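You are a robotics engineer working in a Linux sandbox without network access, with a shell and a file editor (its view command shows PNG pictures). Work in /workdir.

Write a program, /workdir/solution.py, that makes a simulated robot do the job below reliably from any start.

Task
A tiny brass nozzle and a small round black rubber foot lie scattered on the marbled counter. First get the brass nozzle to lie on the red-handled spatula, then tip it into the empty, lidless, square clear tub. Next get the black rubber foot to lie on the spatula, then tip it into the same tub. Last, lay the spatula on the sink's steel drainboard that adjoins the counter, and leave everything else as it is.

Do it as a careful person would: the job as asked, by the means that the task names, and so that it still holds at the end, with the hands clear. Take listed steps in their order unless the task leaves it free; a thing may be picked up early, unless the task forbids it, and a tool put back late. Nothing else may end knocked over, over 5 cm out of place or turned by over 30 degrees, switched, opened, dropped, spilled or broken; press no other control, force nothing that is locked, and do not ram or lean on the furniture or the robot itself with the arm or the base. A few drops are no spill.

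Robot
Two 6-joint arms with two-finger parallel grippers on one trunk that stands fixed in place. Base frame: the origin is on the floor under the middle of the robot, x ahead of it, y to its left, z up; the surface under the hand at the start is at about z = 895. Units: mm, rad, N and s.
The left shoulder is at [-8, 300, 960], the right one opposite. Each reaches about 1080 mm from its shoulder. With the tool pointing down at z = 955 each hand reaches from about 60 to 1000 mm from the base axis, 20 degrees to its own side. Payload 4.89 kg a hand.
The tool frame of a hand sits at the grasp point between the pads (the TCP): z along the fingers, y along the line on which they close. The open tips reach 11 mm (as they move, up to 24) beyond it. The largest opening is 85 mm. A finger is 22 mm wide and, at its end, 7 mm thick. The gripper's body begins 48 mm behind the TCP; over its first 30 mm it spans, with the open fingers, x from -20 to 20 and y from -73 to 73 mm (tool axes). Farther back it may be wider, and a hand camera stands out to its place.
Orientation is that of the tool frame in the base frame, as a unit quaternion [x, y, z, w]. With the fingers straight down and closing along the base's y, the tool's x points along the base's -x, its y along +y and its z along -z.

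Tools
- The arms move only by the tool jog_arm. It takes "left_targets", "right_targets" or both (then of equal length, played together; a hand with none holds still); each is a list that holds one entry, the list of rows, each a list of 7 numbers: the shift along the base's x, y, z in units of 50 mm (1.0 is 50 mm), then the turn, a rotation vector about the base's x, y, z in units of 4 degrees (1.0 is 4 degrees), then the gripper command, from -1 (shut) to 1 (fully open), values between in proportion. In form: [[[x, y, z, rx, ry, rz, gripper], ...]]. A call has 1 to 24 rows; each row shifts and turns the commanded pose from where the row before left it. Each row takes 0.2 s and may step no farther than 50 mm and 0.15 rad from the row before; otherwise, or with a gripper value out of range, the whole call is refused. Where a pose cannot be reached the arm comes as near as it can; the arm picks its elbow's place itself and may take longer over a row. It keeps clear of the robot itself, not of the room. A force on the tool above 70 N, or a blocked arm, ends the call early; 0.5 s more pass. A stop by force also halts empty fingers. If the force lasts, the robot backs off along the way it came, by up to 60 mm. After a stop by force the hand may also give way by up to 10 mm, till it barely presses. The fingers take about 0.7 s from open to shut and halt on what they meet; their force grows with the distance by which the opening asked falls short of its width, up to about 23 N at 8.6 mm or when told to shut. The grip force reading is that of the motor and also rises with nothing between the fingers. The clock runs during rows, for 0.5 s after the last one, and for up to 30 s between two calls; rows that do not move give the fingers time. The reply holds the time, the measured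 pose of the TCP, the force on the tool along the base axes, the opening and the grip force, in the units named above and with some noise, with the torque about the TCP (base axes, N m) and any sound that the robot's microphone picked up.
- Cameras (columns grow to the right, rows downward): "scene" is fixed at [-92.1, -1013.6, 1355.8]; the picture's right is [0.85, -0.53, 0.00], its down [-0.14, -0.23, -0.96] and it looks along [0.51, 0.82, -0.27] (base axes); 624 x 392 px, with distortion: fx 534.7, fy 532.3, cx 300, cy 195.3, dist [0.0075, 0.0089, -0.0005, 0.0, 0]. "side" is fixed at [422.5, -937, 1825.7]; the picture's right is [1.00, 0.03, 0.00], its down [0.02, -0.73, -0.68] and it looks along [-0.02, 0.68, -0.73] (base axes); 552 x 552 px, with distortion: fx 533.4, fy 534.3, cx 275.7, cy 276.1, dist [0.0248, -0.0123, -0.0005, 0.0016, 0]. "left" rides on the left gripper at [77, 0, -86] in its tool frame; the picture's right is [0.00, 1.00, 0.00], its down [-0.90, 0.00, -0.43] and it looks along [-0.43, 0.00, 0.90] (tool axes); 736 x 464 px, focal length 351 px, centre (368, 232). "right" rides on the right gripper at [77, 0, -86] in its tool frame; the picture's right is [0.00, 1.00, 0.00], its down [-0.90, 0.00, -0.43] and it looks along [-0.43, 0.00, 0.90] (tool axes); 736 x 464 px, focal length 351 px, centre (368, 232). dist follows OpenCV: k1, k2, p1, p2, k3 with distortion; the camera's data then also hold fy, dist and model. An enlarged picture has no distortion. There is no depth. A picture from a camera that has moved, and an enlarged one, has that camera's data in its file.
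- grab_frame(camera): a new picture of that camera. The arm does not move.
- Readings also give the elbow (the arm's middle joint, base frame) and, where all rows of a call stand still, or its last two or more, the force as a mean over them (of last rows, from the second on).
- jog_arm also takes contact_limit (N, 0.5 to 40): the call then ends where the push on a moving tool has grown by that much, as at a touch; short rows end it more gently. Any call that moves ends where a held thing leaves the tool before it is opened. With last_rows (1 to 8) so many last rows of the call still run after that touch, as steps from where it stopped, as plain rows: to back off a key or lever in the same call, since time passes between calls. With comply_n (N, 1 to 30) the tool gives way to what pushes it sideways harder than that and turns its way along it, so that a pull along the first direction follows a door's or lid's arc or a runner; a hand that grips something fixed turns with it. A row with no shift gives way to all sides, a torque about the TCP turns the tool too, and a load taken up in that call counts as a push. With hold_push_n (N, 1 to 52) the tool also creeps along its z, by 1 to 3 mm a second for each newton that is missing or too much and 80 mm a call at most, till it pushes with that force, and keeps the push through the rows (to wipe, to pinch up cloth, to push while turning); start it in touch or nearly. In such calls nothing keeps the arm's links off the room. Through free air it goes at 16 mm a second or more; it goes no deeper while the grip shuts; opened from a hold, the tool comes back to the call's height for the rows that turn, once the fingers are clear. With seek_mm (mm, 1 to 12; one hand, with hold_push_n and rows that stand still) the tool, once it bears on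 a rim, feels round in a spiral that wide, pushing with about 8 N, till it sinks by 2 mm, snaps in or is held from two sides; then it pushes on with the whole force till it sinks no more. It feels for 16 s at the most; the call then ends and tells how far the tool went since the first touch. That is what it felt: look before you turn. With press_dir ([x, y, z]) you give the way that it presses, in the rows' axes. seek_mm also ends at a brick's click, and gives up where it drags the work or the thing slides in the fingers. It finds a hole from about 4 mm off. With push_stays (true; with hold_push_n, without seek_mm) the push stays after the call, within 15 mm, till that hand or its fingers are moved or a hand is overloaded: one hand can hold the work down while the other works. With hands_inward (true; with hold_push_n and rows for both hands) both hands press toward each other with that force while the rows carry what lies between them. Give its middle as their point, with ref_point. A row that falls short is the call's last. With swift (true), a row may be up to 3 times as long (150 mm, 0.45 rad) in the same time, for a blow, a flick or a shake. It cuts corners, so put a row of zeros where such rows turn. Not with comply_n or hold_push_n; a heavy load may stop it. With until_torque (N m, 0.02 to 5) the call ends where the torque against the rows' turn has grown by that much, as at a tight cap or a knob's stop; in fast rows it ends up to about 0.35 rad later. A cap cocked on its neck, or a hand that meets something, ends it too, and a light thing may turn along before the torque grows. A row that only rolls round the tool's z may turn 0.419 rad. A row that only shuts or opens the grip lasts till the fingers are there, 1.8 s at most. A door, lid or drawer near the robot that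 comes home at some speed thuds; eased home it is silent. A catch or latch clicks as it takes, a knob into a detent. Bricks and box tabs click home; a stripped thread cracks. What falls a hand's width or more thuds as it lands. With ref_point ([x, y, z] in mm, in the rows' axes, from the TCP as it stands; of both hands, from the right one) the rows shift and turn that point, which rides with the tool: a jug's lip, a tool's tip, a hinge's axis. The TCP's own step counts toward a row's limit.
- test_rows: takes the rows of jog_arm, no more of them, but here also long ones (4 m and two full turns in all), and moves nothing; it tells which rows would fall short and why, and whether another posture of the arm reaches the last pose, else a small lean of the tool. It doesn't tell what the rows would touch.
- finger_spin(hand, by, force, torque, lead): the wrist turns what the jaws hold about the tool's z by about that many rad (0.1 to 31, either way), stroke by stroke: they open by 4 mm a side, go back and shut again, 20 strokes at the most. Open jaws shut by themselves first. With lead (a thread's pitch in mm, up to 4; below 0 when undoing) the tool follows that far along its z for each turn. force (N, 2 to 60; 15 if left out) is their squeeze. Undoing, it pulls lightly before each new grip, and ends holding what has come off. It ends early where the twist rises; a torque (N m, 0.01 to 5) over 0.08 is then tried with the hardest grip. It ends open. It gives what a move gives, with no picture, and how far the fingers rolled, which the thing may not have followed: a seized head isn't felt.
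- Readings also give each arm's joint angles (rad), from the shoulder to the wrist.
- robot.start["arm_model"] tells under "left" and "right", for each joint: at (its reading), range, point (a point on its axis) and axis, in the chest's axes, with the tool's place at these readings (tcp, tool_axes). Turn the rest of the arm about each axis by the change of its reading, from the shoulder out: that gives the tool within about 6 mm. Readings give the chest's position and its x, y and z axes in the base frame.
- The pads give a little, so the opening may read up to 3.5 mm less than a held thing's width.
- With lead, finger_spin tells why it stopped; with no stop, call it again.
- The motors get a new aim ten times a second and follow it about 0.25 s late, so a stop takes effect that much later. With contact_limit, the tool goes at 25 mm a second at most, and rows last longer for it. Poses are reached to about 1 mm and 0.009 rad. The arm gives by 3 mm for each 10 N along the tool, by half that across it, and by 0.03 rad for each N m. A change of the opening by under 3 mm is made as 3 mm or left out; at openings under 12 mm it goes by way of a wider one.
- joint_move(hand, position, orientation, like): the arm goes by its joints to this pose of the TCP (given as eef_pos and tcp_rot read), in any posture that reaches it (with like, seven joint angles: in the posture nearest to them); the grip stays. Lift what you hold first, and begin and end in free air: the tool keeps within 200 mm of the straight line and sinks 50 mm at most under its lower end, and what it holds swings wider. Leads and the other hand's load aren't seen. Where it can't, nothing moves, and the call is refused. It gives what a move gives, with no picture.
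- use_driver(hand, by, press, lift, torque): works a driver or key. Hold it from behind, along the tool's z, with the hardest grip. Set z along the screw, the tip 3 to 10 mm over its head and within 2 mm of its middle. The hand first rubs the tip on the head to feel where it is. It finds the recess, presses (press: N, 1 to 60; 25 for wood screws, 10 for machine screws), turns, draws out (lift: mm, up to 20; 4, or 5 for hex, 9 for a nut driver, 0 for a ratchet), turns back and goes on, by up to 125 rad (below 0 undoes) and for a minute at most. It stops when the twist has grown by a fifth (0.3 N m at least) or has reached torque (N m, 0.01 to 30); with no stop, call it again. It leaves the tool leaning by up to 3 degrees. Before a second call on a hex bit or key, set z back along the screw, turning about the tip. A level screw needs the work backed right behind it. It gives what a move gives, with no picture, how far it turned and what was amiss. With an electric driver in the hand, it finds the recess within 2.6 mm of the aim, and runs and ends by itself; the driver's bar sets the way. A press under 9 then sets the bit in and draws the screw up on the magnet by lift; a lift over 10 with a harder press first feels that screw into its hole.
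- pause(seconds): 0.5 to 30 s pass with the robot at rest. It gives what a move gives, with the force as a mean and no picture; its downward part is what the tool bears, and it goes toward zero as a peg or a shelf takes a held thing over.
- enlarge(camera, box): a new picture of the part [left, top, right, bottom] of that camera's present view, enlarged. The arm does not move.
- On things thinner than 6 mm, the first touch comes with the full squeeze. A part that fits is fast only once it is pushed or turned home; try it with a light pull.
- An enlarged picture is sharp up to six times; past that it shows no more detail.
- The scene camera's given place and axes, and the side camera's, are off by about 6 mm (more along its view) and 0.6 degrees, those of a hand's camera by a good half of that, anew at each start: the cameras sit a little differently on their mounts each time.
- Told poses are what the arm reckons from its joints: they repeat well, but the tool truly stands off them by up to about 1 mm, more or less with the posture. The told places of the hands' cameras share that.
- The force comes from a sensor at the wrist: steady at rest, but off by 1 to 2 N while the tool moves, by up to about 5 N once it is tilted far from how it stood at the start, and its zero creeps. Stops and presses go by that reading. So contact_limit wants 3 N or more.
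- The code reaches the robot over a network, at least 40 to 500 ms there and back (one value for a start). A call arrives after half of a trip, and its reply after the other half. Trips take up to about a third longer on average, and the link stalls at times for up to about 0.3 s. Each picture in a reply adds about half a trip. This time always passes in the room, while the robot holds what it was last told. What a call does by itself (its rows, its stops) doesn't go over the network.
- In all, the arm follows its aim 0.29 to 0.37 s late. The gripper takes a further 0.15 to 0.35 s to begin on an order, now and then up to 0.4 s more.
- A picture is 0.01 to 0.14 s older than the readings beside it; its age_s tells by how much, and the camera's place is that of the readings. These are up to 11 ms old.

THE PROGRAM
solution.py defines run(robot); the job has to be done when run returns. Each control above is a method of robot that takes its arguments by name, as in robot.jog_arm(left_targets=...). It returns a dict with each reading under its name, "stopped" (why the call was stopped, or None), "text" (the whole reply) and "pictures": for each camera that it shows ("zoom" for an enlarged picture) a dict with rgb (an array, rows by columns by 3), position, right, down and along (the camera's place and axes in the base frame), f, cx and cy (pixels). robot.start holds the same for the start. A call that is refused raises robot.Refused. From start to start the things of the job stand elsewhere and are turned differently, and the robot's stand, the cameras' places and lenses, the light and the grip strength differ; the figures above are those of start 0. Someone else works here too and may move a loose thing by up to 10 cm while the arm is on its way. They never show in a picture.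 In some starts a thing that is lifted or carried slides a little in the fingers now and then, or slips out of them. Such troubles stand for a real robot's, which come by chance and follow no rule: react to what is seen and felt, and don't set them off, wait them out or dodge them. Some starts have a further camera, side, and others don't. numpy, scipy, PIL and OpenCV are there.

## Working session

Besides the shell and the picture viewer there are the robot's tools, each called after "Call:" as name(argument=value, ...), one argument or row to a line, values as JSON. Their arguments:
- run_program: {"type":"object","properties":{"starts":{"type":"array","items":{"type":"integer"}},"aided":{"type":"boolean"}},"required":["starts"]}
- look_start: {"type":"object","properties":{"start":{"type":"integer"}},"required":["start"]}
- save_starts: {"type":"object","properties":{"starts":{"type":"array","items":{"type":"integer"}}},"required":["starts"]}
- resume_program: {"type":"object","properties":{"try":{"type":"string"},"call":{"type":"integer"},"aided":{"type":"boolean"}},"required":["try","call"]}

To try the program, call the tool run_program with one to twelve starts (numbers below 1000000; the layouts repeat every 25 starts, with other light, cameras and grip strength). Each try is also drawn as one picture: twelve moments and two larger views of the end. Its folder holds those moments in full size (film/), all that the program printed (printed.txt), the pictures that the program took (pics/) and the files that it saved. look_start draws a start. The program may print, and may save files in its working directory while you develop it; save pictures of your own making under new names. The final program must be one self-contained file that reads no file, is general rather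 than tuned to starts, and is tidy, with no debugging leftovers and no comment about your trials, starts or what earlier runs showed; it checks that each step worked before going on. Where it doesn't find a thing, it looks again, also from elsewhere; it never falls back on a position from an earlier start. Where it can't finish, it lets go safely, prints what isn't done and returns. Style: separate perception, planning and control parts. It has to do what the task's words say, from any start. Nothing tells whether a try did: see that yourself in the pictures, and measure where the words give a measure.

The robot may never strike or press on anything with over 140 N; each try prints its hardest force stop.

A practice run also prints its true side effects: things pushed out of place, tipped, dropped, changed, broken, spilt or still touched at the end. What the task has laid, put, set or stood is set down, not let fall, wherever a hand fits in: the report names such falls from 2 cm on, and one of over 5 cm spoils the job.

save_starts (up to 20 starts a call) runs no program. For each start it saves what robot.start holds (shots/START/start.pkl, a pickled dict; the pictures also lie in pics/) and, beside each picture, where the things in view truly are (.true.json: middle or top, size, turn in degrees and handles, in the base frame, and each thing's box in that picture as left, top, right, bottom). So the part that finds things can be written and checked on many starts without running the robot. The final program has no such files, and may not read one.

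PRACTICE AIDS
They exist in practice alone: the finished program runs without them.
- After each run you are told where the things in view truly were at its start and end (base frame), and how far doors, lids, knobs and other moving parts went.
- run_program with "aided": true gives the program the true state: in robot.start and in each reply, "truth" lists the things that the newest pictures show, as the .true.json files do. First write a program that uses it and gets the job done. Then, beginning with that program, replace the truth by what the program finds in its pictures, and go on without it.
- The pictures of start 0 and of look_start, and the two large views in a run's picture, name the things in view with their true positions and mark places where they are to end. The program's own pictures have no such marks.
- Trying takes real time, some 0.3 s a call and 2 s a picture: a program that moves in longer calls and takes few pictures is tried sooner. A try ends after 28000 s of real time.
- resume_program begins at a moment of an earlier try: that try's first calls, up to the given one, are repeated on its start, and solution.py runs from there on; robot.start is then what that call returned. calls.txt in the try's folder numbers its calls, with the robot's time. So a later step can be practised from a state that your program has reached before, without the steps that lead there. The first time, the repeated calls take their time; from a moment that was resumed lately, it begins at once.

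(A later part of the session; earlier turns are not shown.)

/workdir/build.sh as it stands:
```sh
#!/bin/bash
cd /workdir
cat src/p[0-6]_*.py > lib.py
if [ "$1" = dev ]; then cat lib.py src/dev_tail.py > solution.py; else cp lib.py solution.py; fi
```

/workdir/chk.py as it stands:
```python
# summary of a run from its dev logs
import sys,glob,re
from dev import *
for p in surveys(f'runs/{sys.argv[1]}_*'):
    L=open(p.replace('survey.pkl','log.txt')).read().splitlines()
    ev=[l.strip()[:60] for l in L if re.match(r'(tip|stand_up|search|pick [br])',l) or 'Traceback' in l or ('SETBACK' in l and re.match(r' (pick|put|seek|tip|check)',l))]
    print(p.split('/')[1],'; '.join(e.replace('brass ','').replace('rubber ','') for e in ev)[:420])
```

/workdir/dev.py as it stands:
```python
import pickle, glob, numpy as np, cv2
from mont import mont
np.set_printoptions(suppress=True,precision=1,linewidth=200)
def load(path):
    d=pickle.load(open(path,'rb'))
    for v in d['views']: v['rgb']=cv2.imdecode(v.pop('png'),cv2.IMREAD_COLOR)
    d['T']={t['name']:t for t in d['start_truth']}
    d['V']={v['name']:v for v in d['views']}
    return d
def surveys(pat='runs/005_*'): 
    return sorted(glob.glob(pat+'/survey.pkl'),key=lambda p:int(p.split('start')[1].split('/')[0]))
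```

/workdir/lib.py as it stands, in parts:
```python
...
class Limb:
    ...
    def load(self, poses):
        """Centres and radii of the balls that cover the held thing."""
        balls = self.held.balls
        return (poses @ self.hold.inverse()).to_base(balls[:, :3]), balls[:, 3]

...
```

Call:
run_program(
  starts=[100,126,152,178,204,230,256,282,308,334,360,386],
  aided=true,
)

```text
start 100: the program ran to its end; ended at 291 s after 128 calls; force stops 0; side effects: none; picture: runs/024_start100/film.png
truly, at the start (base frame, mm): spray jet middle [497.0, 74.0, 906.0], turned -58.0 degrees; rubber spatula middle [392.0, -168.0, 899.0], turned 22.0 degrees; small clear tub middle [465.0, -527.0, 957.0], turned -31.0 degrees; rubber foot middle [685.0, -119.0, 902.0], turned -106.0 degrees; clean side drainboard top [530.0, 442.0, 872.0], turned -180.0 degrees; capped wall faucet hot handle middle [794.0, -103.0, 1305.0], turned to 0.0 degrees (shut 0.0, open 90.0)
truly, at the end (base frame, mm): spray jet middle [520.0, -511.0, 907.0], turned 50.0 degrees; rubber spatula middle [536.0, 296.0, 876.0], turned 0.0 degrees; small clear tub middle [465.0, -527.0, 957.0], turned -31.0 degrees; rubber foot middle [471.0, -546.0, 906.0], turned -124.0 degrees; clean side drainboard top [530.0, 442.0, 872.0], turned -180.0 degrees
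truly, parts that move: capped wall faucet hot handle turns from 0 (shut) to 90 (open) degrees: 0 at the start, 0 to 0 on the way, 0 at the end
Both parts are in the tub and the spatula lies on the drainboard.

start 126: the program ran to its end; ended at 260 s after 131 calls; force stops 0; side effects: none; picture: runs/024_start126/film.png
truly, at the start (base frame, mm): spray jet middle [450.0, -222.0, 906.0], turned 102.0 degrees; rubber spatula middle [391.0, -479.0, 899.0], turned 99.0 degrees; small clear tub middle [596.0, -407.0, 957.0], turned -140.0 degrees; rubber foot middle [618.0, -214.0, 902.0], turned 29.0 degrees; clean side drainboard top [530.0, 392.0, 872.0], turned -180.0 degrees; capped wall faucet hot handle middle [794.0, -153.0, 1305.0], turned to 0.0 degrees (shut 0.0, open 90.0)
truly, at the end (base frame, mm): spray jet middle [605.0, -357.0, 907.0], turned -74.0 degrees; rubber spatula middle [539.0, 264.0, 876.0], turned 160.0 degrees; small clear tub middle [596.0, -407.0, 957.0], turned -140.0 degrees; rubber foot middle [576.0, -433.0, 906.0], turned -8.0 degrees; clean side drainboard top [530.0, 392.0, 872.0], turned -180.0 degrees
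truly, parts that move: capped wall faucet hot handle turns from 0 (shut) to 90 (open) degrees: 0 at the start, 0 to 0 on the way, 0 at the end; capped wall faucet cold handle turns from 0 (shut) to 90 (open) degrees: 0 at the start, 0 to 0 on the way, 0 at the end
Both parts are in the tub and the spatula lies on the drainboard.

start 152: the program ran to its end; ended at 279 s after 128 calls; force stops 0; side effects: none; picture: runs/024_start152/film.png
truly, at the start (base frame, mm): spray jet middle [374.0, -95.0, 906.0], turned 80.0 degrees; rubber spatula middle [555.0, -141.0, 899.0], turned -136.0 degrees; small clear tub middle [618.0, -397.0, 957.0], turned 21.0 degrees; rubber foot middle [708.0, -139.0, 902.0], turned -131.0 degrees; clean side drainboard top [530.0, 442.0, 872.0], turned 180.0 degrees
truly, at the end (base frame, mm): spray jet middle [592.0, -407.0, 907.0], turned -35.0 degrees; rubber spatula middle [534.0, 296.0, 876.0], turned 0.0 degrees; small clear tub middle [618.0, -397.0, 957.0], turned 21.0 degrees; rubber foot middle [612.0, -417.0, 912.0], turned -87.0 degrees; clean side drainboard top [530.0, 442.0, 872.0], turned 180.0 degrees
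truly, parts that move: capped wall faucet cold handle turns from 0 (shut) to 90 (open) degrees: 0 at the start, 0 to 0 on the way, 0 at the end; capped wall faucet hot handle turns from 0 (shut) to 90 (open) degrees: 0 at the start, 0 to 0 on the way, 0 at the end
Both parts are in the tub and the spatula lies on the drainboard.

start 178: the program ran to its end; ended at 288 s after 145 calls; force stops 0; side effects: none; picture: runs/024_start178/film.png
truly, at the start (base frame, mm): spray jet middle [453.0, -30.0, 906.0], turned -133.0 degrees; rubber spatula middle [650.0, -239.0, 899.0], turned -29.0 degrees; small clear tub middle [478.0, -459.0, 957.0], turned -51.0 degrees; rubber foot middle [536.0, 45.0, 902.0], turned -53.0 degrees; clean side drainboard top [530.0, 442.0, 872.0], turned 180.0 degrees; capped wall faucet hot handle middle [794.0, -104.0, 1305.0], turned to 0.0 degrees (shut 0.0, open 90.0); capped wall faucet cold handle middle [794.0, -337.0, 1305.0], turned to 0.0 degrees (shut 0.0, open 90.0)
truly, at the end (base frame, mm): spray jet middle [490.0, -464.0, 907.0], turned 102.0 degrees; rubber spatula middle [540.0, 298.0, 876.0], turned 0.0 degrees; small clear tub middle [478.0, -459.0, 957.0], turned -51.0 degrees; rubber foot middle [510.0, -490.0, 906.0], turned 4.0 degrees; clean side drainboard top [530.0, 442.0, 872.0], turned 180.0 degrees
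truly, parts that move: capped wall faucet hot handle turns from 0 (shut) to 90 (open) degrees: 0 at the start, 0 to 0 on the way, 0 at the end; capped wall faucet cold handle turns from 0 (shut) to 90 (open) degrees: 0 at the start, 0 to 0 on the way, 0 at the end
Both parts are in the tub and the spatula lies on the drainboard.

start 204: the program ran to its end; ended at 262 s after 128 calls; force stops 0; side effects: none; picture: runs/024_start204/film.png
truly, at the start (base frame, mm): spray jet middle [517.0, -128.0, 906.0], turned 123.0 degrees; rubber spatula middle [637.0, -64.0, 899.0], turned -74.0 degrees; small clear tub middle [665.0, -432.0, 957.0], turned -129.0 degrees; rubber foot middle [304.0, -85.0, 902.0], turned -51.0 degrees; clean side drainboard top [530.0, 442.0, 872.0], turned -180.0 degrees
truly, at the end (base frame, mm): spray jet middle [705.0, -424.0, 907.0], turned 163.0 degrees; rubber spatula middle [555.0, 300.0, 876.0], turned 0.0 degrees; small clear tub middle [665.0, -432.0, 957.0], turned -129.0 degrees; rubber foot middle [657.0, -491.0, 909.0], turned 59.0 degrees; clean side drainboard top [530.0, 442.0, 872.0], turned -180.0 degrees
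truly, parts that move: capped wall faucet cold handle turns from 0 (shut) to 90 (open) degrees: 0 at the start, 0 to 0 on the way, 0 at the end; capped wall faucet hot handle turns from 0 (shut) to 90 (open) degrees: 0 at the start, 0 to 0 on the way, 0 at the end
Both parts are in the tub and the spatula lies on the drainboard.

start 230: the program ran to its end; ended at 319 s after 129 calls; force stops 0; side effects: none; picture: runs/024_start230/film.png
truly, at the start (base frame, mm): spray jet middle [433.0, -145.0, 906.0], turned 55.0 degrees; rubber spatula middle [319.0, -139.0, 899.0], turned 86.0 degrees; small clear tub middle [586.0, -431.0, 957.0], turned -163.0 degrees; rubber foot middle [466.0, 44.0, 902.0], turned 86.0 degrees; clean side drainboard top [530.0, 442.0, 872.0], turned -180.0 degrees; capped wall faucet hot handle middle [794.0, -103.0, 1305.0], turned to 0.0 degrees (shut 0.0, open 90.0)
truly, at the end (base frame, mm): spray jet middle [611.0, -411.0, 907.0], turned 162.0 degrees; rubber spatula middle [555.0, 311.0, 876.0], turned 20.0 degrees; small clear tub middle [586.0, -431.0, 957.0], turned -163.0 degrees; rubber foot middle [614.0, -455.0, 906.0], turned -26.0 degrees; clean side drainboard top [530.0, 442.0, 872.0], turned -180.0 degrees
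truly, parts that move: capped wall faucet hot handle turns from 0 (shut) to 90 (open) degrees: 0 at the start, 0 to 0 on the way, 0 at the end; capped wall faucet cold handle turns from 0 (shut) to 90 (open) degrees: 0 at the start, 0 to 0 on the way, 0 at the end
Both parts are in the tub and the spatula lies on the drainboard.

start 256: the program ran to its end; ended at 384 s after 189 calls; force stops 0; side effects: none; picture: runs/024_start256/film.png
truly, at the start (base frame, mm): spray jet middle [445.0, -14.0, 906.0], turned -161.0 degrees; rubber spatula middle [329.0, -162.0, 899.0], turned -12.0 degrees; small clear tub middle [695.0, -447.0, 957.0], turned -43.0 degrees; rubber foot middle [544.0, -125.0, 902.0], turned -151.0 degrees; clean side drainboard top [530.0, 442.0, 872.0], turned -180.0 degrees; capped wall faucet cold handle middle [794.0, -337.0, 1305.0], turned to 0.0 degrees (shut 0.0, open 90.0); capped wall faucet hot handle middle [794.0, -103.0, 1305.0], turned to 0.0 degrees (shut 0.0, open 90.0)
truly, at the end (base frame, mm): spray jet middle [711.0, -435.0, 907.0], turned 87.0 degrees; rubber spatula middle [542.0, 302.0, 876.0], turned 0.0 degrees; small clear tub middle [694.0, -446.0, 957.0], turned -43.0 degrees; rubber foot middle [646.0, -451.0, 910.0], turned -25.0 degrees; clean side drainboard top [530.0, 442.0, 872.0], turned -180.0 degrees
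truly, parts that move: capped wall faucet cold handle turns from 0 (shut) to 90 (open) degrees: 0 at the start, 0 to 0 on the way, 0 at the end; capped wall faucet hot handle turns from 0 (shut) to 90 (open) degrees: 0 at the start, 0 to 0 on the way, 0 at the end
Looking again: something slipped out of the fingers.
Looking again: something slipped out of the fingers.
Looking again: something slipped out of the fingers.
Both parts are in the tub and the spatula lies on the drainboard.

start 282: the program ran to its end; ended at 286 s after 155 calls; force stops 0; side effects: none; picture: runs/024_start282/film.png
truly, at the start (base frame, mm): spray jet middle [399.0, 40.0, 906.0], turned 154.0 degrees; rubber spatula middle [298.0, -155.0, 899.0], turned -98.0 degrees; small clear tub middle [478.0, -102.0, 957.0], turned 39.0 degrees; rubber foot middle [647.0, -33.0, 902.0], turned 112.0 degrees; clean side drainboard top [530.0, 442.0, 872.0], turned 180.0 degrees; capped wall faucet hot handle middle [794.0, -104.0, 1305.0], turned to 0.0 degrees (shut 0.0, open 90.0)
truly, at the end (base frame, mm): spray jet middle [501.0, -113.0, 910.0], turned 173.0 degrees; rubber spatula middle [558.0, 308.0, 876.0], turned 20.0 degrees; small clear tub middle [478.0, -102.0, 957.0], turned 39.0 degrees; rubber foot middle [496.0, -77.0, 906.0], turned 133.0 degrees; clean side drainboard top [530.0, 442.0, 872.0], turned 180.0 degrees
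truly, parts that move: capped wall faucet hot handle turns from 0 (shut) to 90 (open) degrees: 0 at the start, 0 to 0 on the way, 0 at the end
Looking again: the rubber foot is not where it was.
Both parts are in the tub and the spatula lies on the drainboard.

start 308: the program ran to its end; ended at 298 s after 147 calls; force stops 0; side effects: none; picture: runs/024_start308/film.png
truly, at the start (base frame, mm): spray jet middle [539.0, -1.0, 906.0], turned -168.0 degrees; rubber spatula middle [553.0, -283.0, 899.0], turned 177.0 degrees; small clear tub middle [493.0, -502.0, 957.0], turned 133.0 degrees; rubber foot middle [451.0, -184.0, 902.0], turned -59.0 degrees; clean side drainboard top [530.0, 442.0, 872.0], turned -180.0 degrees; capped wall faucet cold handle middle [794.0, -337.0, 1305.0], turned to 0.0 degrees (shut 0.0, open 90.0); capped wall faucet hot handle middle [794.0, -103.0, 1305.0], turned to 0.0 degrees (shut 0.0, open 90.0)
truly, at the end (base frame, mm): spray jet middle [534.0, -530.0, 907.0], turned -167.0 degrees; rubber spatula middle [539.0, 293.0, 876.0], turned 0.0 degrees; small clear tub middle [493.0, -502.0, 957.0], turned 133.0 degrees; rubber foot middle [518.0, -542.0, 913.0], turned -106.0 degrees; clean side drainboard top [530.0, 442.0, 872.0], turned -180.0 degrees
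truly, parts that move: capped wall faucet cold handle turns from 0 (shut) to 90 (open) degrees: 0 at the start, 0 to 0 on the way, 0 at the end; capped wall faucet hot handle turns from 0 (shut) to 90 (open) degrees: 0 at the start, 0 to 0 on the way, 0 at the end
Both parts are in the tub and the spatula lies on the drainboard.

start 334: the program ran to its end; ended at 271 s after 147 calls; force stops 0; side effects: none; picture: runs/024_start334/film.png
truly, at the start (base frame, mm): spray jet middle [329.0, -171.0, 906.0], turned -91.0 degrees; rubber spatula middle [439.0, -100.0, 899.0], turned -3.0 degrees; small clear tub middle [570.0, -320.0, 957.0], turned 45.0 degrees; rubber foot middle [596.0, 7.0, 902.0], turned -127.0 degrees; clean side drainboard top [530.0, 442.0, 872.0], turned -180.0 degrees; capped wall faucet cold handle middle [794.0, -337.0, 1305.0], turned to 0.0 degrees (shut 0.0, open 90.0); capped wall faucet hot handle middle [794.0, -103.0, 1305.0], turned to 0.0 degrees (shut 0.0, open 90.0)
truly, at the end (base frame, mm): spray jet middle [557.0, -333.0, 907.0], turned 108.0 degrees; rubber spatula middle [539.0, 297.0, 876.0], turned 0.0 degrees; small clear tub middle [570.0, -320.0, 957.0], turned 45.0 degrees; rubber foot middle [577.0, -344.0, 910.0], turned 148.0 degrees; clean side drainboard top [530.0, 442.0, 872.0], turned -180.0 degrees
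truly, parts that move: capped wall faucet cold handle turns from 0 (shut) to 90 (open) degrees: 0 at the start, 0 to 0 on the way, 0 at the end; capped wall faucet hot handle turns from 0 (shut) to 90 (open) degrees: 0 at the start, 0 to 0 on the way, 0 at the end
Looking again: something slipped out of the fingers.
Both parts are in the tub and the spatula lies on the drainboard.

start 360: the program ran to its end; ended at 318 s after 162 calls; force stops 0; side effects: none; picture: runs/024_start360/film.png
truly, at the start (base frame, mm): spray jet middle [503.0, -234.0, 906.0], turned -103.0 degrees; rubber spatula middle [374.0, -264.0, 899.0], turned 60.0 degrees; small clear tub middle [708.0, -331.0, 957.0], turned 157.0 degrees; rubber foot middle [705.0, -190.0, 902.0], turned 34.0 degrees; clean side drainboard top [530.0, 392.0, 872.0], turned -180.0 degrees; capped wall faucet cold handle middle [794.0, -387.0, 1305.0], turned to 0.0 degrees (shut 0.0, open 90.0); capped wall faucet hot handle middle [794.0, -153.0, 1305.0], turned to 0.0 degrees (shut 0.0, open 90.0)
truly, at the end (base frame, mm): spray jet middle [697.0, -320.0, 910.0], turned 165.0 degrees; rubber spatula middle [545.0, 248.0, 876.0], turned 160.0 degrees; small clear tub middle [708.0, -331.0, 957.0], turned 156.0 degrees; rubber foot middle [722.0, -340.0, 910.0], turned -39.0 degrees; clean side drainboard top [530.0, 392.0, 872.0], turned -180.0 degrees
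truly, parts that move: capped wall faucet cold handle turns from 0 (shut) to 90 (open) degrees: 0 at the start, 0 to 0 on the way, 0 at the end; capped wall faucet hot handle turns from 0 (shut) to 90 (open) degrees: 0 at the start, 0 to 0 on the way, 0 at the end
Looking again: the spatula is not where it was.
Looking again: something slipped out of the fingers.
Both parts are in the tub and the spatula lies on the drainboard.

start 386: the program ran to its end; ended at 283 s after 146 calls; force stops 0; side effects: none; picture: runs/024_start386/film.png
truly, at the start (base frame, mm): spray jet middle [393.0, -8.0, 906.0], turned 157.0 degrees; rubber spatula middle [343.0, -257.0, 899.0], turned -177.0 degrees; small clear tub middle [741.0, -325.0, 957.0], turned 112.0 degrees; rubber foot middle [705.0, -21.0, 902.0], turned 7.0 degrees; clean side drainboard top [530.0, 392.0, 872.0], turned 180.0 degrees; capped wall faucet hot handle middle [794.0, -154.0, 1305.0], turned to 0.0 degrees (shut 0.0, open 90.0); capped wall faucet cold handle middle [794.0, -387.0, 1305.0], turned to 0.0 degrees (shut 0.0, open 90.0)
truly, at the end (base frame, mm): spray jet middle [769.0, -367.0, 907.0], turned 93.0 degrees; rubber spatula middle [544.0, 258.0, 876.0], turned 0.0 degrees; small clear tub middle [741.0, -325.0, 957.0], turned 112.0 degrees; rubber foot middle [748.0, -290.0, 906.0], turned -81.0 degrees; clean side drainboard top [530.0, 392.0, 872.0], turned 180.0 degrees
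truly, parts that move: capped wall faucet hot handle turns from 0 (shut) to 90 (open) degrees: 0 at the start, 0 to 0 on the way, 0 at the end; capped wall faucet cold handle turns from 0 (shut) to 90 (open) degrees: 0 at the start, 0 to 0 on the way, 0 at the end
Both parts are in the tub and the spatula lies on the drainboard.
```

```bash
cd /workdir && python3 chk.py 024; python3 - <<'E'
import json,glob
for f in sorted(glob.glob('shots/0/pics/*.true.json')):
    for x in json.load(open(f))['things']:
        if 'drain' in x['name'] or 'spatula' in x['name']: print(x)
    break
E
grep -B14 "not where it was" runs/024_start282/log.txt runs/024_start360/log.txt | grep "sight\|F\[ *[0-9]* *-*[0-9]* *90\|S\[" | sed 's/ F\[[^]]*\] M\[[^]]*\]//' | cut -c1-200
```

```text
024_start100 pick nozzle; tip nozzle; pick foot; tip foot
024_start126 pick nozzle; tip nozzle; pick foot; tip foot
024_start152 pick nozzle; tip nozzle; pick foot; tip foot
024_start178 pick nozzle; tip nozzle; pick foot; tip foot
024_start204 pick nozzle; tip nozzle; pick foot; tip foot
024_start230 pick nozzle; tip nozzle; pick foot; tip foot
024_start256 pick nozzle; tip nozzle; pick foot; put SETBACK something slipped out of the fingers; pick foot; tip foot; put SETBACK something slipped out of the fingers; search spatula; put SETBACK something slipped out of the fingers; search spatula
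024_start282 pick nozzle; tip nozzle; pick foot; pick SETBACK the foot is not where it was; pick foot; tip foot
024_start308 pick nozzle; tip nozzle; pick foot; tip foot
024_start334 pick nozzle; put SETBACK something slipped out of the fingers; pick nozzle; tip nozzle; pick foot; tip foot
024_start360 pick nozzle; tip nozzle; pick foot; tip foot; pick SETBACK the spatula is not where it was; search spatula; put SETBACK something slipped out of the fingers; search spatula
024_start386 pick nozzle; tip nozzle; pick foot; tip foot
{'name': 'rubber spatula', 'centre': [392.0, -169.0, 899.0], 'size': [255.0, 52.0, 9.0], 'yaw': 22.0, 'tilt': 0, 'foot_top_z': [895.0, 904.0], 'box': [121, 42, 245, 223]}
{'name': 'clean side drainboard', 'top': [530.0, 442.0, 872.0], 'size': [420.0, 505.0], 'yaw': 180.0}
runs/024_start282/log.txt- sight rubber foot -> [647.6 -33.3 894.5] 0.0 
runs/024_start282/log.txt- sight spatula -> [ 380.3 -325.5  894.5] 0.2 
runs/024_start282/log.txt-  #91 165.2 jog_ r16 [647.7 -33.4 948.1] [90  0  0] w84.7  | F[642 -50 902 112   0] 
runs/024_start282/log.txt-  #92 165.2 grab r0 [647.7 -33.4 948.1] [90  0  0] w84.7 F M  | F[640 -57 902 113   0] 
runs/024_start282/log.txt- sight rubber foot -> [641.2 -54.  894.5] 0.0 
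runs/024_start360/log.txt- sight rubber foot -> [ 723.1 -338.1  897.1] 0.0 
runs/024_start360/log.txt- sight spatula -> [ 552.3 -482.9  897.1] 120.3 
runs/024_start360/log.txt-  #118 231.4 jog_ r5 [ 557.5 -491.4  952.3] [120   0   0] w85.0  | S[ 520 -503  899  120    0] 
runs/024_start360/log.txt-  #119 231.4 grab r0 [ 557.5 -491.4  952.3] [120   0   0] w85.0 F M  | S[ 518 -510  899  120    0] 
runs/024_start360/log.txt- sight spatula -> [ 537.3 -532.7  897.1] 119.3 
```

Call:
run_program(
  starts=[412,438,464,490,516,542,568,594,620,646,672,698],
  aided=true,
)

```text
start 412: the program ran to its end; ended at 288 s after 128 calls; force stops 0; side effects: none; picture: runs/025_start412/film.png
truly, at the start (base frame, mm): spray jet middle [388.0, -169.0, 906.0], turned 6.0 degrees; rubber spatula middle [440.0, -338.0, 899.0], turned 19.0 degrees; small clear tub middle [695.0, -300.0, 957.0], turned -148.0 degrees; rubber foot middle [706.0, -69.0, 902.0], turned 99.0 degrees; clean side drainboard top [530.0, 442.0, 872.0], turned -180.0 degrees
truly, at the end (base frame, mm): spray jet middle [641.0, -302.0, 907.0], turned -20.0 degrees; rubber spatula middle [533.0, 302.0, 876.0], turned 0.0 degrees; small clear tub middle [695.0, -300.0, 957.0], turned -148.0 degrees; rubber foot middle [714.0, -245.0, 910.0], turned -12.0 degrees; clean side drainboard top [530.0, 442.0, 872.0], turned -180.0 degrees
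truly, parts that move: capped wall faucet cold handle turns from 0 (shut) to 90 (open) degrees: 0 at the start, 0 to 0 on the way, 0 at the end; capped wall faucet hot handle turns from 0 (shut) to 90 (open) degrees: 0 at the start, 0 to 0 on the way, 0 at the end
Both parts are in the tub and the spatula lies on the drainboard.

start 438: the program ran to its end; ended at 388 s after 207 calls; force stops 0; side effects: none; picture: runs/025_start438/film.png
truly, at the start (base frame, mm): spray jet middle [348.0, -83.0, 906.0], turned -46.0 degrees; rubber spatula middle [316.0, -198.0, 899.0], turned 15.0 degrees; small clear tub middle [613.0, -171.0, 957.0], turned -56.0 degrees; rubber foot middle [463.0, -105.0, 902.0], turned -38.0 degrees; clean side drainboard top [530.0, 442.0, 872.0], turned 180.0 degrees; capped wall faucet hot handle middle [794.0, -104.0, 1305.0], turned to 0.0 degrees (shut 0.0, open 90.0); capped wall faucet cold handle middle [794.0, -337.0, 1305.0], turned to 0.0 degrees (shut 0.0, open 90.0)
truly, at the end (base frame, mm): spray jet middle [569.0, -181.0, 910.0], turned -157.0 degrees; rubber spatula middle [542.0, 302.0, 876.0], turned 0.0 degrees; small clear tub middle [612.0, -171.0, 957.0], turned -56.0 degrees; rubber foot middle [670.0, -185.0, 910.0], turned 134.0 degrees; clean side drainboard top [530.0, 442.0, 872.0], turned 180.0 degrees
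truly, parts that move: capped wall faucet hot handle turns from 0 (shut) to 90 (open) degrees: 0 at the start, 0 to 0 on the way, 0 at the end; capped wall faucet cold handle turns from 0 (shut) to 90 (open) degrees: 0 at the start, 0 to 0 on the way, 0 at the end
Looking again: something slipped out of the fingers.
Looking again: something slipped out of the fingers.
Both parts are in the tub and the spatula lies on the drainboard.

start 464: the program ran to its end; ended at 246 s after 129 calls; force stops 0; side effects: none; picture: runs/025_start464/film.png
truly, at the start (base frame, mm): spray jet middle [510.0, -175.0, 906.0], turned -141.0 degrees; rubber spatula middle [364.0, -354.0, 899.0], turned -68.0 degrees; small clear tub middle [647.0, -483.0, 957.0], turned 29.0 degrees; rubber foot middle [671.0, 43.0, 902.0], turned 49.0 degrees; clean side drainboard top [530.0, 442.0, 872.0], turned -180.0 degrees; capped wall faucet cold handle middle [794.0, -337.0, 1305.0], turned to 0.0 degrees (shut 0.0, open 90.0); lidded storage box lid middle [530.0, -810.0, 1057.0], turned -160.0 degrees; capped wall faucet hot handle middle [794.0, -103.0, 1305.0], turned to 0.0 degrees (shut 0.0, open 90.0)
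truly, at the end (base frame, mm): spray jet middle [694.0, -481.0, 907.0], turned 56.0 degrees; rubber spatula middle [543.0, 301.0, 876.0], turned 0.0 degrees; small clear tub middle [647.0, -483.0, 957.0], turned 29.0 degrees; rubber foot middle [652.0, -457.0, 906.0], turned 0.0 degrees; clean side drainboard top [530.0, 442.0, 872.0], turned -180.0 degrees
truly, parts that move: capped wall faucet cold handle turns from 0 (shut) to 90 (open) degrees: 0 at the start, 0 to 0 on the way, 0 at the end; capped wall faucet hot handle turns from 0 (shut) to 90 (open) degrees: 0 at the start, 0 to 0 on the way, 0 at the end
Both parts are in the tub and the spatula lies on the drainboard.

start 490: the program ran to its end; ended at 283 s after 130 calls; force stops 0; side effects: none; picture: runs/025_start490/film.png
truly, at the start (base frame, mm): spray jet middle [469.0, -116.0, 906.0], turned -145.0 degrees; rubber spatula middle [447.0, -280.0, 899.0], turned 1.0 degrees; small clear tub middle [490.0, -524.0, 957.0], turned -12.0 degrees; rubber foot middle [570.0, -183.0, 902.0], turned 172.0 degrees; clean side drainboard top [530.0, 442.0, 872.0], turned -180.0 degrees; capped wall faucet cold handle middle [794.0, -337.0, 1305.0], turned to 0.0 degrees (shut 0.0, open 90.0); capped wall faucet hot handle middle [794.0, -103.0, 1305.0], turned to 0.0 degrees (shut 0.0, open 90.0)
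truly, at the end (base frame, mm): spray jet middle [477.0, -503.0, 907.0], turned 113.0 degrees; rubber spatula middle [542.0, 300.0, 876.0], turned 0.0 degrees; small clear tub middle [490.0, -524.0, 957.0], turned -12.0 degrees; rubber foot middle [462.0, -520.0, 910.0], turned -110.0 degrees; clean side drainboard top [530.0, 442.0, 872.0], turned -180.0 degrees
truly, parts that move: capped wall faucet cold handle turns from 0 (shut) to 90 (open) degrees: 0 at the start, 0 to 0 on the way, 0 at the end; capped wall faucet hot handle turns from 0 (shut) to 90 (open) degrees: 0 at the start, 0 to 0 on the way, 0 at the end
Both parts are in the tub and the spatula lies on the drainboard.

start 516: the program ran to its end; ended at 284 s after 145 calls; force stops 0; side effects: none; picture: runs/025_start516/film.png
truly, at the start (base frame, mm): spray jet middle [495.0, -33.0, 906.0], turned 122.0 degrees; rubber spatula middle [532.0, 80.0, 899.0], turned -10.0 degrees; small clear tub middle [470.0, -280.0, 957.0], turned -75.0 degrees; rubber foot middle [700.0, -15.0, 902.0], turned -166.0 degrees; clean side drainboard top [530.0, 442.0, 872.0], turned 180.0 degrees; capped wall faucet hot handle middle [794.0, -104.0, 1305.0], turned to 0.0 degrees (shut 0.0, open 90.0)
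truly, at the end (base frame, mm): spray jet middle [499.0, -232.0, 907.0], turned 166.0 degrees; rubber spatula middle [533.0, 310.0, 876.0], turned 20.0 degrees; small clear tub middle [470.0, -280.0, 957.0], turned -75.0 degrees; rubber foot middle [505.0, -277.0, 910.0], turned -116.0 degrees; clean side drainboard top [530.0, 442.0, 872.0], turned 180.0 degrees
truly, parts that move: capped wall faucet hot handle turns from 0 (shut) to 90 (open) degrees: 0 at the start, 0 to 0 on the way, 0 at the end; capped wall faucet cold handle turns from 0 (shut) to 90 (open) degrees: 0 at the start, 0 to 0 on the way, 0 at the end
Both parts are in the tub and the spatula lies on the drainboard.

start 542: the program ran to its end; ended at 380 s after 194 calls; force stops 0; side effects: none; picture: runs/025_start542/film.png
truly, at the start (base frame, mm): spray jet middle [277.0, 13.0, 906.0], turned -87.0 degrees; rubber spatula middle [419.0, -326.0, 899.0], turned 152.0 degrees; small clear tub middle [707.0, -324.0, 957.0], turned -7.0 degrees; rubber foot middle [396.0, -126.0, 902.0], turned 101.0 degrees; clean side drainboard top [530.0, 392.0, 872.0], turned -180.0 degrees; capped wall faucet cold handle middle [794.0, -387.0, 1305.0], turned to 0.0 degrees (shut 0.0, open 90.0); capped wall faucet hot handle middle [794.0, -153.0, 1305.0], turned to 0.0 degrees (shut 0.0, open 90.0)
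truly, at the end (base frame, mm): spray jet middle [752.0, -361.0, 907.0], turned 81.0 degrees; rubber spatula middle [509.0, 313.0, 876.0], turned 120.0 degrees; small clear tub middle [707.0, -324.0, 957.0], turned -7.0 degrees; rubber foot middle [717.0, -325.0, 906.0], turned 6.0 degrees; clean side drainboard top [530.0, 392.0, 872.0], turned -180.0 degrees
truly, parts that move: capped wall faucet cold handle turns from 0 (shut) to 90 (open) degrees: 0 at the start, 0 to 0 on the way, 0 at the end; capped wall faucet hot handle turns from 0 (shut) to 90 (open) degrees: 0 at the start, 0 to 0 on the way, 0 at the end
Looking again: the rubber foot is not where it was.
Looking again: something slipped out of the fingers.
Looking again: something slipped out of the fingers.
Both parts are in the tub and the spatula lies on the drainboard.

start 568: the program ran to its end; ended at 277 s after 149 calls; force stops 0; side effects: none; picture: runs/025_start568/film.png
truly, at the start (base frame, mm): spray jet middle [458.0, -200.0, 906.0], turned 67.0 degrees; rubber spatula middle [548.0, -316.0, 899.0], turned 28.0 degrees; small clear tub middle [734.0, -63.0, 957.0], turned 94.0 degrees; rubber foot middle [415.0, -54.0, 902.0], turned -1.0 degrees; clean side drainboard top [530.0, 492.0, 872.0], turned -180.0 degrees; capped wall faucet cold handle middle [794.0, -287.0, 1305.0], turned to 0.0 degrees (shut 0.0, open 90.0); capped wall faucet hot handle middle [794.0, -53.0, 1305.0], turned to 0.0 degrees (shut 0.0, open 90.0)
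truly, at the end (base frame, mm): spray jet middle [701.0, -114.0, 907.0], turned 75.0 degrees; rubber spatula middle [512.0, 353.0, 876.0], turned 20.0 degrees; small clear tub middle [734.0, -63.0, 957.0], turned 94.0 degrees; rubber foot middle [730.0, -12.0, 910.0], turned 116.0 degrees; clean side drainboard top [530.0, 492.0, 872.0], turned -180.0 degrees
truly, parts that move: capped wall faucet cold handle turns from 0 (shut) to 90 (open) degrees: 0 at the start, 0 to 0 on the way, 0 at the end; capped wall faucet hot handle turns from 0 (shut) to 90 (open) degrees: 0 at the start, 0 to 0 on the way, 0 at the end
Looking again: something slipped out of the fingers.
Both parts are in the tub and the spatula lies on the drainboard.

start 594: the program ran to its end; ended at 294 s after 150 calls; force stops 0; side effects: none; picture: runs/025_start594/film.png
truly, at the start (base frame, mm): spray jet middle [346.0, -223.0, 906.0], turned 117.0 degrees; rubber spatula middle [315.0, 8.0, 899.0], turned -117.0 degrees; small clear tub middle [578.0, -303.0, 957.0], turned -63.0 degrees; rubber foot middle [660.0, 69.0, 902.0], turned -147.0 degrees; clean side drainboard top [530.0, 442.0, 872.0], turned -180.0 degrees; capped wall faucet hot handle middle [794.0, -103.0, 1305.0], turned to 0.0 degrees (shut 0.0, open 90.0)
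truly, at the end (base frame, mm): spray jet middle [545.0, -269.0, 907.0], turned 43.0 degrees; rubber spatula middle [535.0, 315.0, 876.0], turned 20.0 degrees; small clear tub middle [578.0, -303.0, 957.0], turned -63.0 degrees; rubber foot middle [603.0, -315.0, 906.0], turned -3.0 degrees; clean side drainboard top [530.0, 442.0, 872.0], turned -180.0 degrees
truly, parts that move: capped wall faucet hot handle turns from 0 (shut) to 90 (open) degrees: 0 at the start, 0 to 0 on the way, 0 at the end; capped wall faucet cold handle turns from 0 (shut) to 90 (open) degrees: 0 at the start, 0 to 0 on the way, 0 at the end
Looking again: the spatula is not where it was.
Both parts are in the tub and the spatula lies on the drainboard.

start 620: the program ran to its end; ended at 310 s after 156 calls; force stops 0; side effects: none; picture: runs/025_start620/film.png
truly, at the start (base frame, mm): spray jet middle [363.0, -89.0, 906.0], turned -9.0 degrees; rubber spatula middle [517.0, 22.0, 899.0], turned 175.0 degrees; small clear tub middle [691.0, -342.0, 957.0], turned -165.0 degrees; rubber foot middle [548.0, -210.0, 902.0], turned -25.0 degrees; clean side drainboard top [530.0, 392.0, 872.0], turned -180.0 degrees; capped wall faucet hot handle middle [794.0, -153.0, 1305.0], turned to 0.0 degrees (shut 0.0, open 90.0)
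truly, at the end (base frame, mm): spray jet middle [700.0, -335.0, 907.0], turned 119.0 degrees; rubber spatula middle [534.0, 255.0, 876.0], turned 0.0 degrees; small clear tub middle [691.0, -342.0, 957.0], turned -165.0 degrees; rubber foot middle [677.0, -309.0, 906.0], turned -22.0 degrees; clean side drainboard top [530.0, 392.0, 872.0], turned -180.0 degrees
truly, parts that move: capped wall faucet hot handle turns from 0 (shut) to 90 (open) degrees: 0 at the start, 0 to 0 on the way, 0 at the end; capped wall faucet cold handle turns from 0 (shut) to 90 (open) degrees: 0 at the start, 0 to 0 on the way, 0 at the end
Looking again: the brass nozzle is not where it was.
Both parts are in the tub and the spatula lies on the drainboard.

start 646: the program ran to its end; ended at 258 s after 128 calls; force stops 0; side effects: none; picture: runs/025_start646/film.png
truly, at the start (base frame, mm): spray jet middle [407.0, -90.0, 906.0], turned -136.0 degrees; rubber spatula middle [578.0, -121.0, 899.0], turned 30.0 degrees; small clear tub middle [486.0, -480.0, 957.0], turned -16.0 degrees; rubber foot middle [597.0, 66.0, 902.0], turned -29.0 degrees; clean side drainboard top [530.0, 442.0, 872.0], turned -180.0 degrees; capped wall faucet hot handle middle [794.0, -103.0, 1305.0], turned to 0.0 degrees (shut 0.0, open 90.0)
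truly, at the end (base frame, mm): spray jet middle [509.0, -446.0, 907.0], turned 22.0 degrees; rubber spatula middle [545.0, 296.0, 876.0], turned 0.0 degrees; small clear tub middle [486.0, -481.0, 957.0], turned -16.0 degrees; rubber foot middle [491.0, -493.0, 910.0], turned -133.0 degrees; clean side drainboard top [530.0, 442.0, 872.0], turned -180.0 degrees
truly, parts that move: capped wall faucet hot handle turns from 0 (shut) to 90 (open) degrees: 0 at the start, 0 to 0 on the way, 0 at the end; capped wall faucet cold handle turns from 0 (shut) to 90 (open) degrees: 0 at the start, 0 to 0 on the way, 0 at the end
Both parts are in the tub and the spatula lies on the drainboard.

start 672: the program ran to its end; ended at 273 s after 146 calls; force stops 0; side effects: none; picture: runs/025_start672/film.png
truly, at the start (base frame, mm): spray jet middle [411.0, -118.0, 906.0], turned -95.0 degrees; rubber spatula middle [643.0, -26.0, 899.0], turned 68.0 degrees; small clear tub middle [706.0, -328.0, 957.0], turned 91.0 degrees; rubber foot middle [655.0, -205.0, 902.0], turned -18.0 degrees; clean side drainboard top [530.0, 442.0, 872.0], turned 180.0 degrees; capped wall faucet hot handle middle [794.0, -104.0, 1305.0], turned to 0.0 degrees (shut 0.0, open 90.0); capped wall faucet cold handle middle [794.0, -337.0, 1305.0], turned to 0.0 degrees (shut 0.0, open 90.0)
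truly, at the end (base frame, mm): spray jet middle [717.0, -360.0, 910.0], turned 123.0 degrees; rubber spatula middle [538.0, 302.0, 876.0], turned 0.0 degrees; small clear tub middle [706.0, -329.0, 957.0], turned 91.0 degrees; rubber foot middle [691.0, -375.0, 906.0], turned -158.0 degrees; clean side drainboard top [530.0, 442.0, 872.0], turned 180.0 degrees
truly, parts that move: capped wall faucet hot handle turns from 0 (shut) to 90 (open) degrees: 0 at the start, 0 to 0 on the way, 0 at the end; capped wall faucet cold handle turns from 0 (shut) to 90 (open) degrees: 0 at the start, 0 to 0 on the way, 0 at the end
Both parts are in the tub and the spatula lies on the drainboard.

start 698: the program ran to its end; ended at 285 s after 131 calls; force stops 0; side effects: none; picture: runs/025_start698/film.png
truly, at the start (base frame, mm): spray jet middle [539.0, -254.0, 906.0], turned -129.0 degrees; rubber spatula middle [414.0, -120.0, 899.0], turned 91.0 degrees; small clear tub middle [530.0, -513.0, 957.0], turned 61.0 degrees; rubber foot middle [694.0, 24.0, 902.0], turned 71.0 degrees; clean side drainboard top [530.0, 442.0, 872.0], turned 180.0 degrees; capped wall faucet cold handle middle [794.0, -337.0, 1305.0], turned to 0.0 degrees (shut 0.0, open 90.0); capped wall faucet hot handle middle [794.0, -104.0, 1305.0], turned to 0.0 degrees (shut 0.0, open 90.0)
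truly, at the end (base frame, mm): spray jet middle [531.0, -540.0, 910.0], turned -170.0 degrees; rubber spatula middle [537.0, 296.0, 876.0], turned 0.0 degrees; small clear tub middle [530.0, -513.0, 957.0], turned 61.0 degrees; rubber foot middle [549.0, -564.0, 910.0], turned -20.0 degrees; clean side drainboard top [530.0, 442.0, 872.0], turned 180.0 degrees
truly, parts that move: capped wall faucet cold handle turns from 0 (shut) to 90 (open) degrees: 0 at the start, 0 to 0 on the way, 0 at the end; capped wall faucet hot handle turns from 0 (shut) to 90 (open) degrees: 0 at the start, 0 to 0 on the way, 0 at the end
Both parts are in the tub and the spatula lies on the drainboard.
```

```bash
cd /workdir && ./build.sh && wc -l solution.py && tail -60 solution.py && grep -n -i -E "truth|open\(|pickle|json|imwrite|\.save\(|debug|start [0-9]|trial" solution.py
```

```text
1863 solution.py
        """Get both hands empty and open, and the spatula lying flat."""
        right, world = self.right.limb, self.world
        if right.held and right.opening < EMPTY_WIDTH:
            if right.held is not SPATULA:
                world.poses[right.held] = world.flat_under(right.pose @ right.hold.inverse())
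            right.held = right.hold = None
        if level_distance(self.left.limb.pose.place, LEFT_REST.place) > 20:
            self.travel(self.left, LEFT_REST)
        if right.held:
            self.put(self.planner.free_spot)
        elif self.right.asked_opening < FULLY_OPEN:
            self.right.release()
        if world.poses[SPATULA] is None or world.is_propped(world.poses[SPATULA]):
            world.poses[SPATULA] = None
            if world.is_propped(self.seek(SPATULA)):
                self.pick(SPATULA)
                self.put(self.planner.free_spot)

    def persist(self, step, *arguments):
        """Repeat the step until it tells that its work is done."""
        setbacks = 0
        for _ in range(MOST_STEPS):
            try:
                if setbacks:
                    self.recover()
                if step(*arguments):
                    return
                setbacks = 0
            except Setback as setback:
                setbacks += 1
                if setbacks == MOST_SETBACKS_IN_A_ROW:
                    raise
                print(f"Looking again: {setback}.")
        raise Setback("too many attempts")

    def give_up(self):
        """Set down what is held, straight below if no better place can be reached."""
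        limb = self.right.limb
        if self.planner:
            with suppress(Setback):
                self.recover()
        if limb.held:
            with suppress(Setback):
                self.right.set_down(limb.pose, early=0.0, late=250.0)


def run(robot):
    job = Job(robot)
    steps = [("look the counter over", job.survey),
             ("tip the brass nozzle into the tub", lambda: job.persist(job.advance, NOZZLE)),
             ("tip the rubber foot into the tub", lambda: job.persist(job.advance, FOOT)),
             ("lay the spatula on the drainboard", lambda: job.persist(job.put_spatula_away))]
    for index, (_, step) in enumerate(steps):
        try:
            step()
        except Setback as setback:
            print(f"Not done ({setback}): " + "; ".join(name for name, _ in steps[index:]) + ".")
            job.give_up()
            return
    print("Both parts are in the tub and the spatula lies on the drainboard.")
345:    def apply(trial):
346:        mounts = {"right": trial[:6], "left": trial[6:12]}
349:        return mounts, float(trial[12])
351:    def misfit(trial):
352:        _, z = apply(trial)
355:        return np.concatenate(gaps + [(trial - nominal) / spread])
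437:    def score(trial):
438:        tub = Pose.level(at_height(trial, near[2]), trial[2] / 80.0)
446:        fits.append(optimize.minimize(lambda trial: -score(trial), start, method="Nelder-Mead",
```

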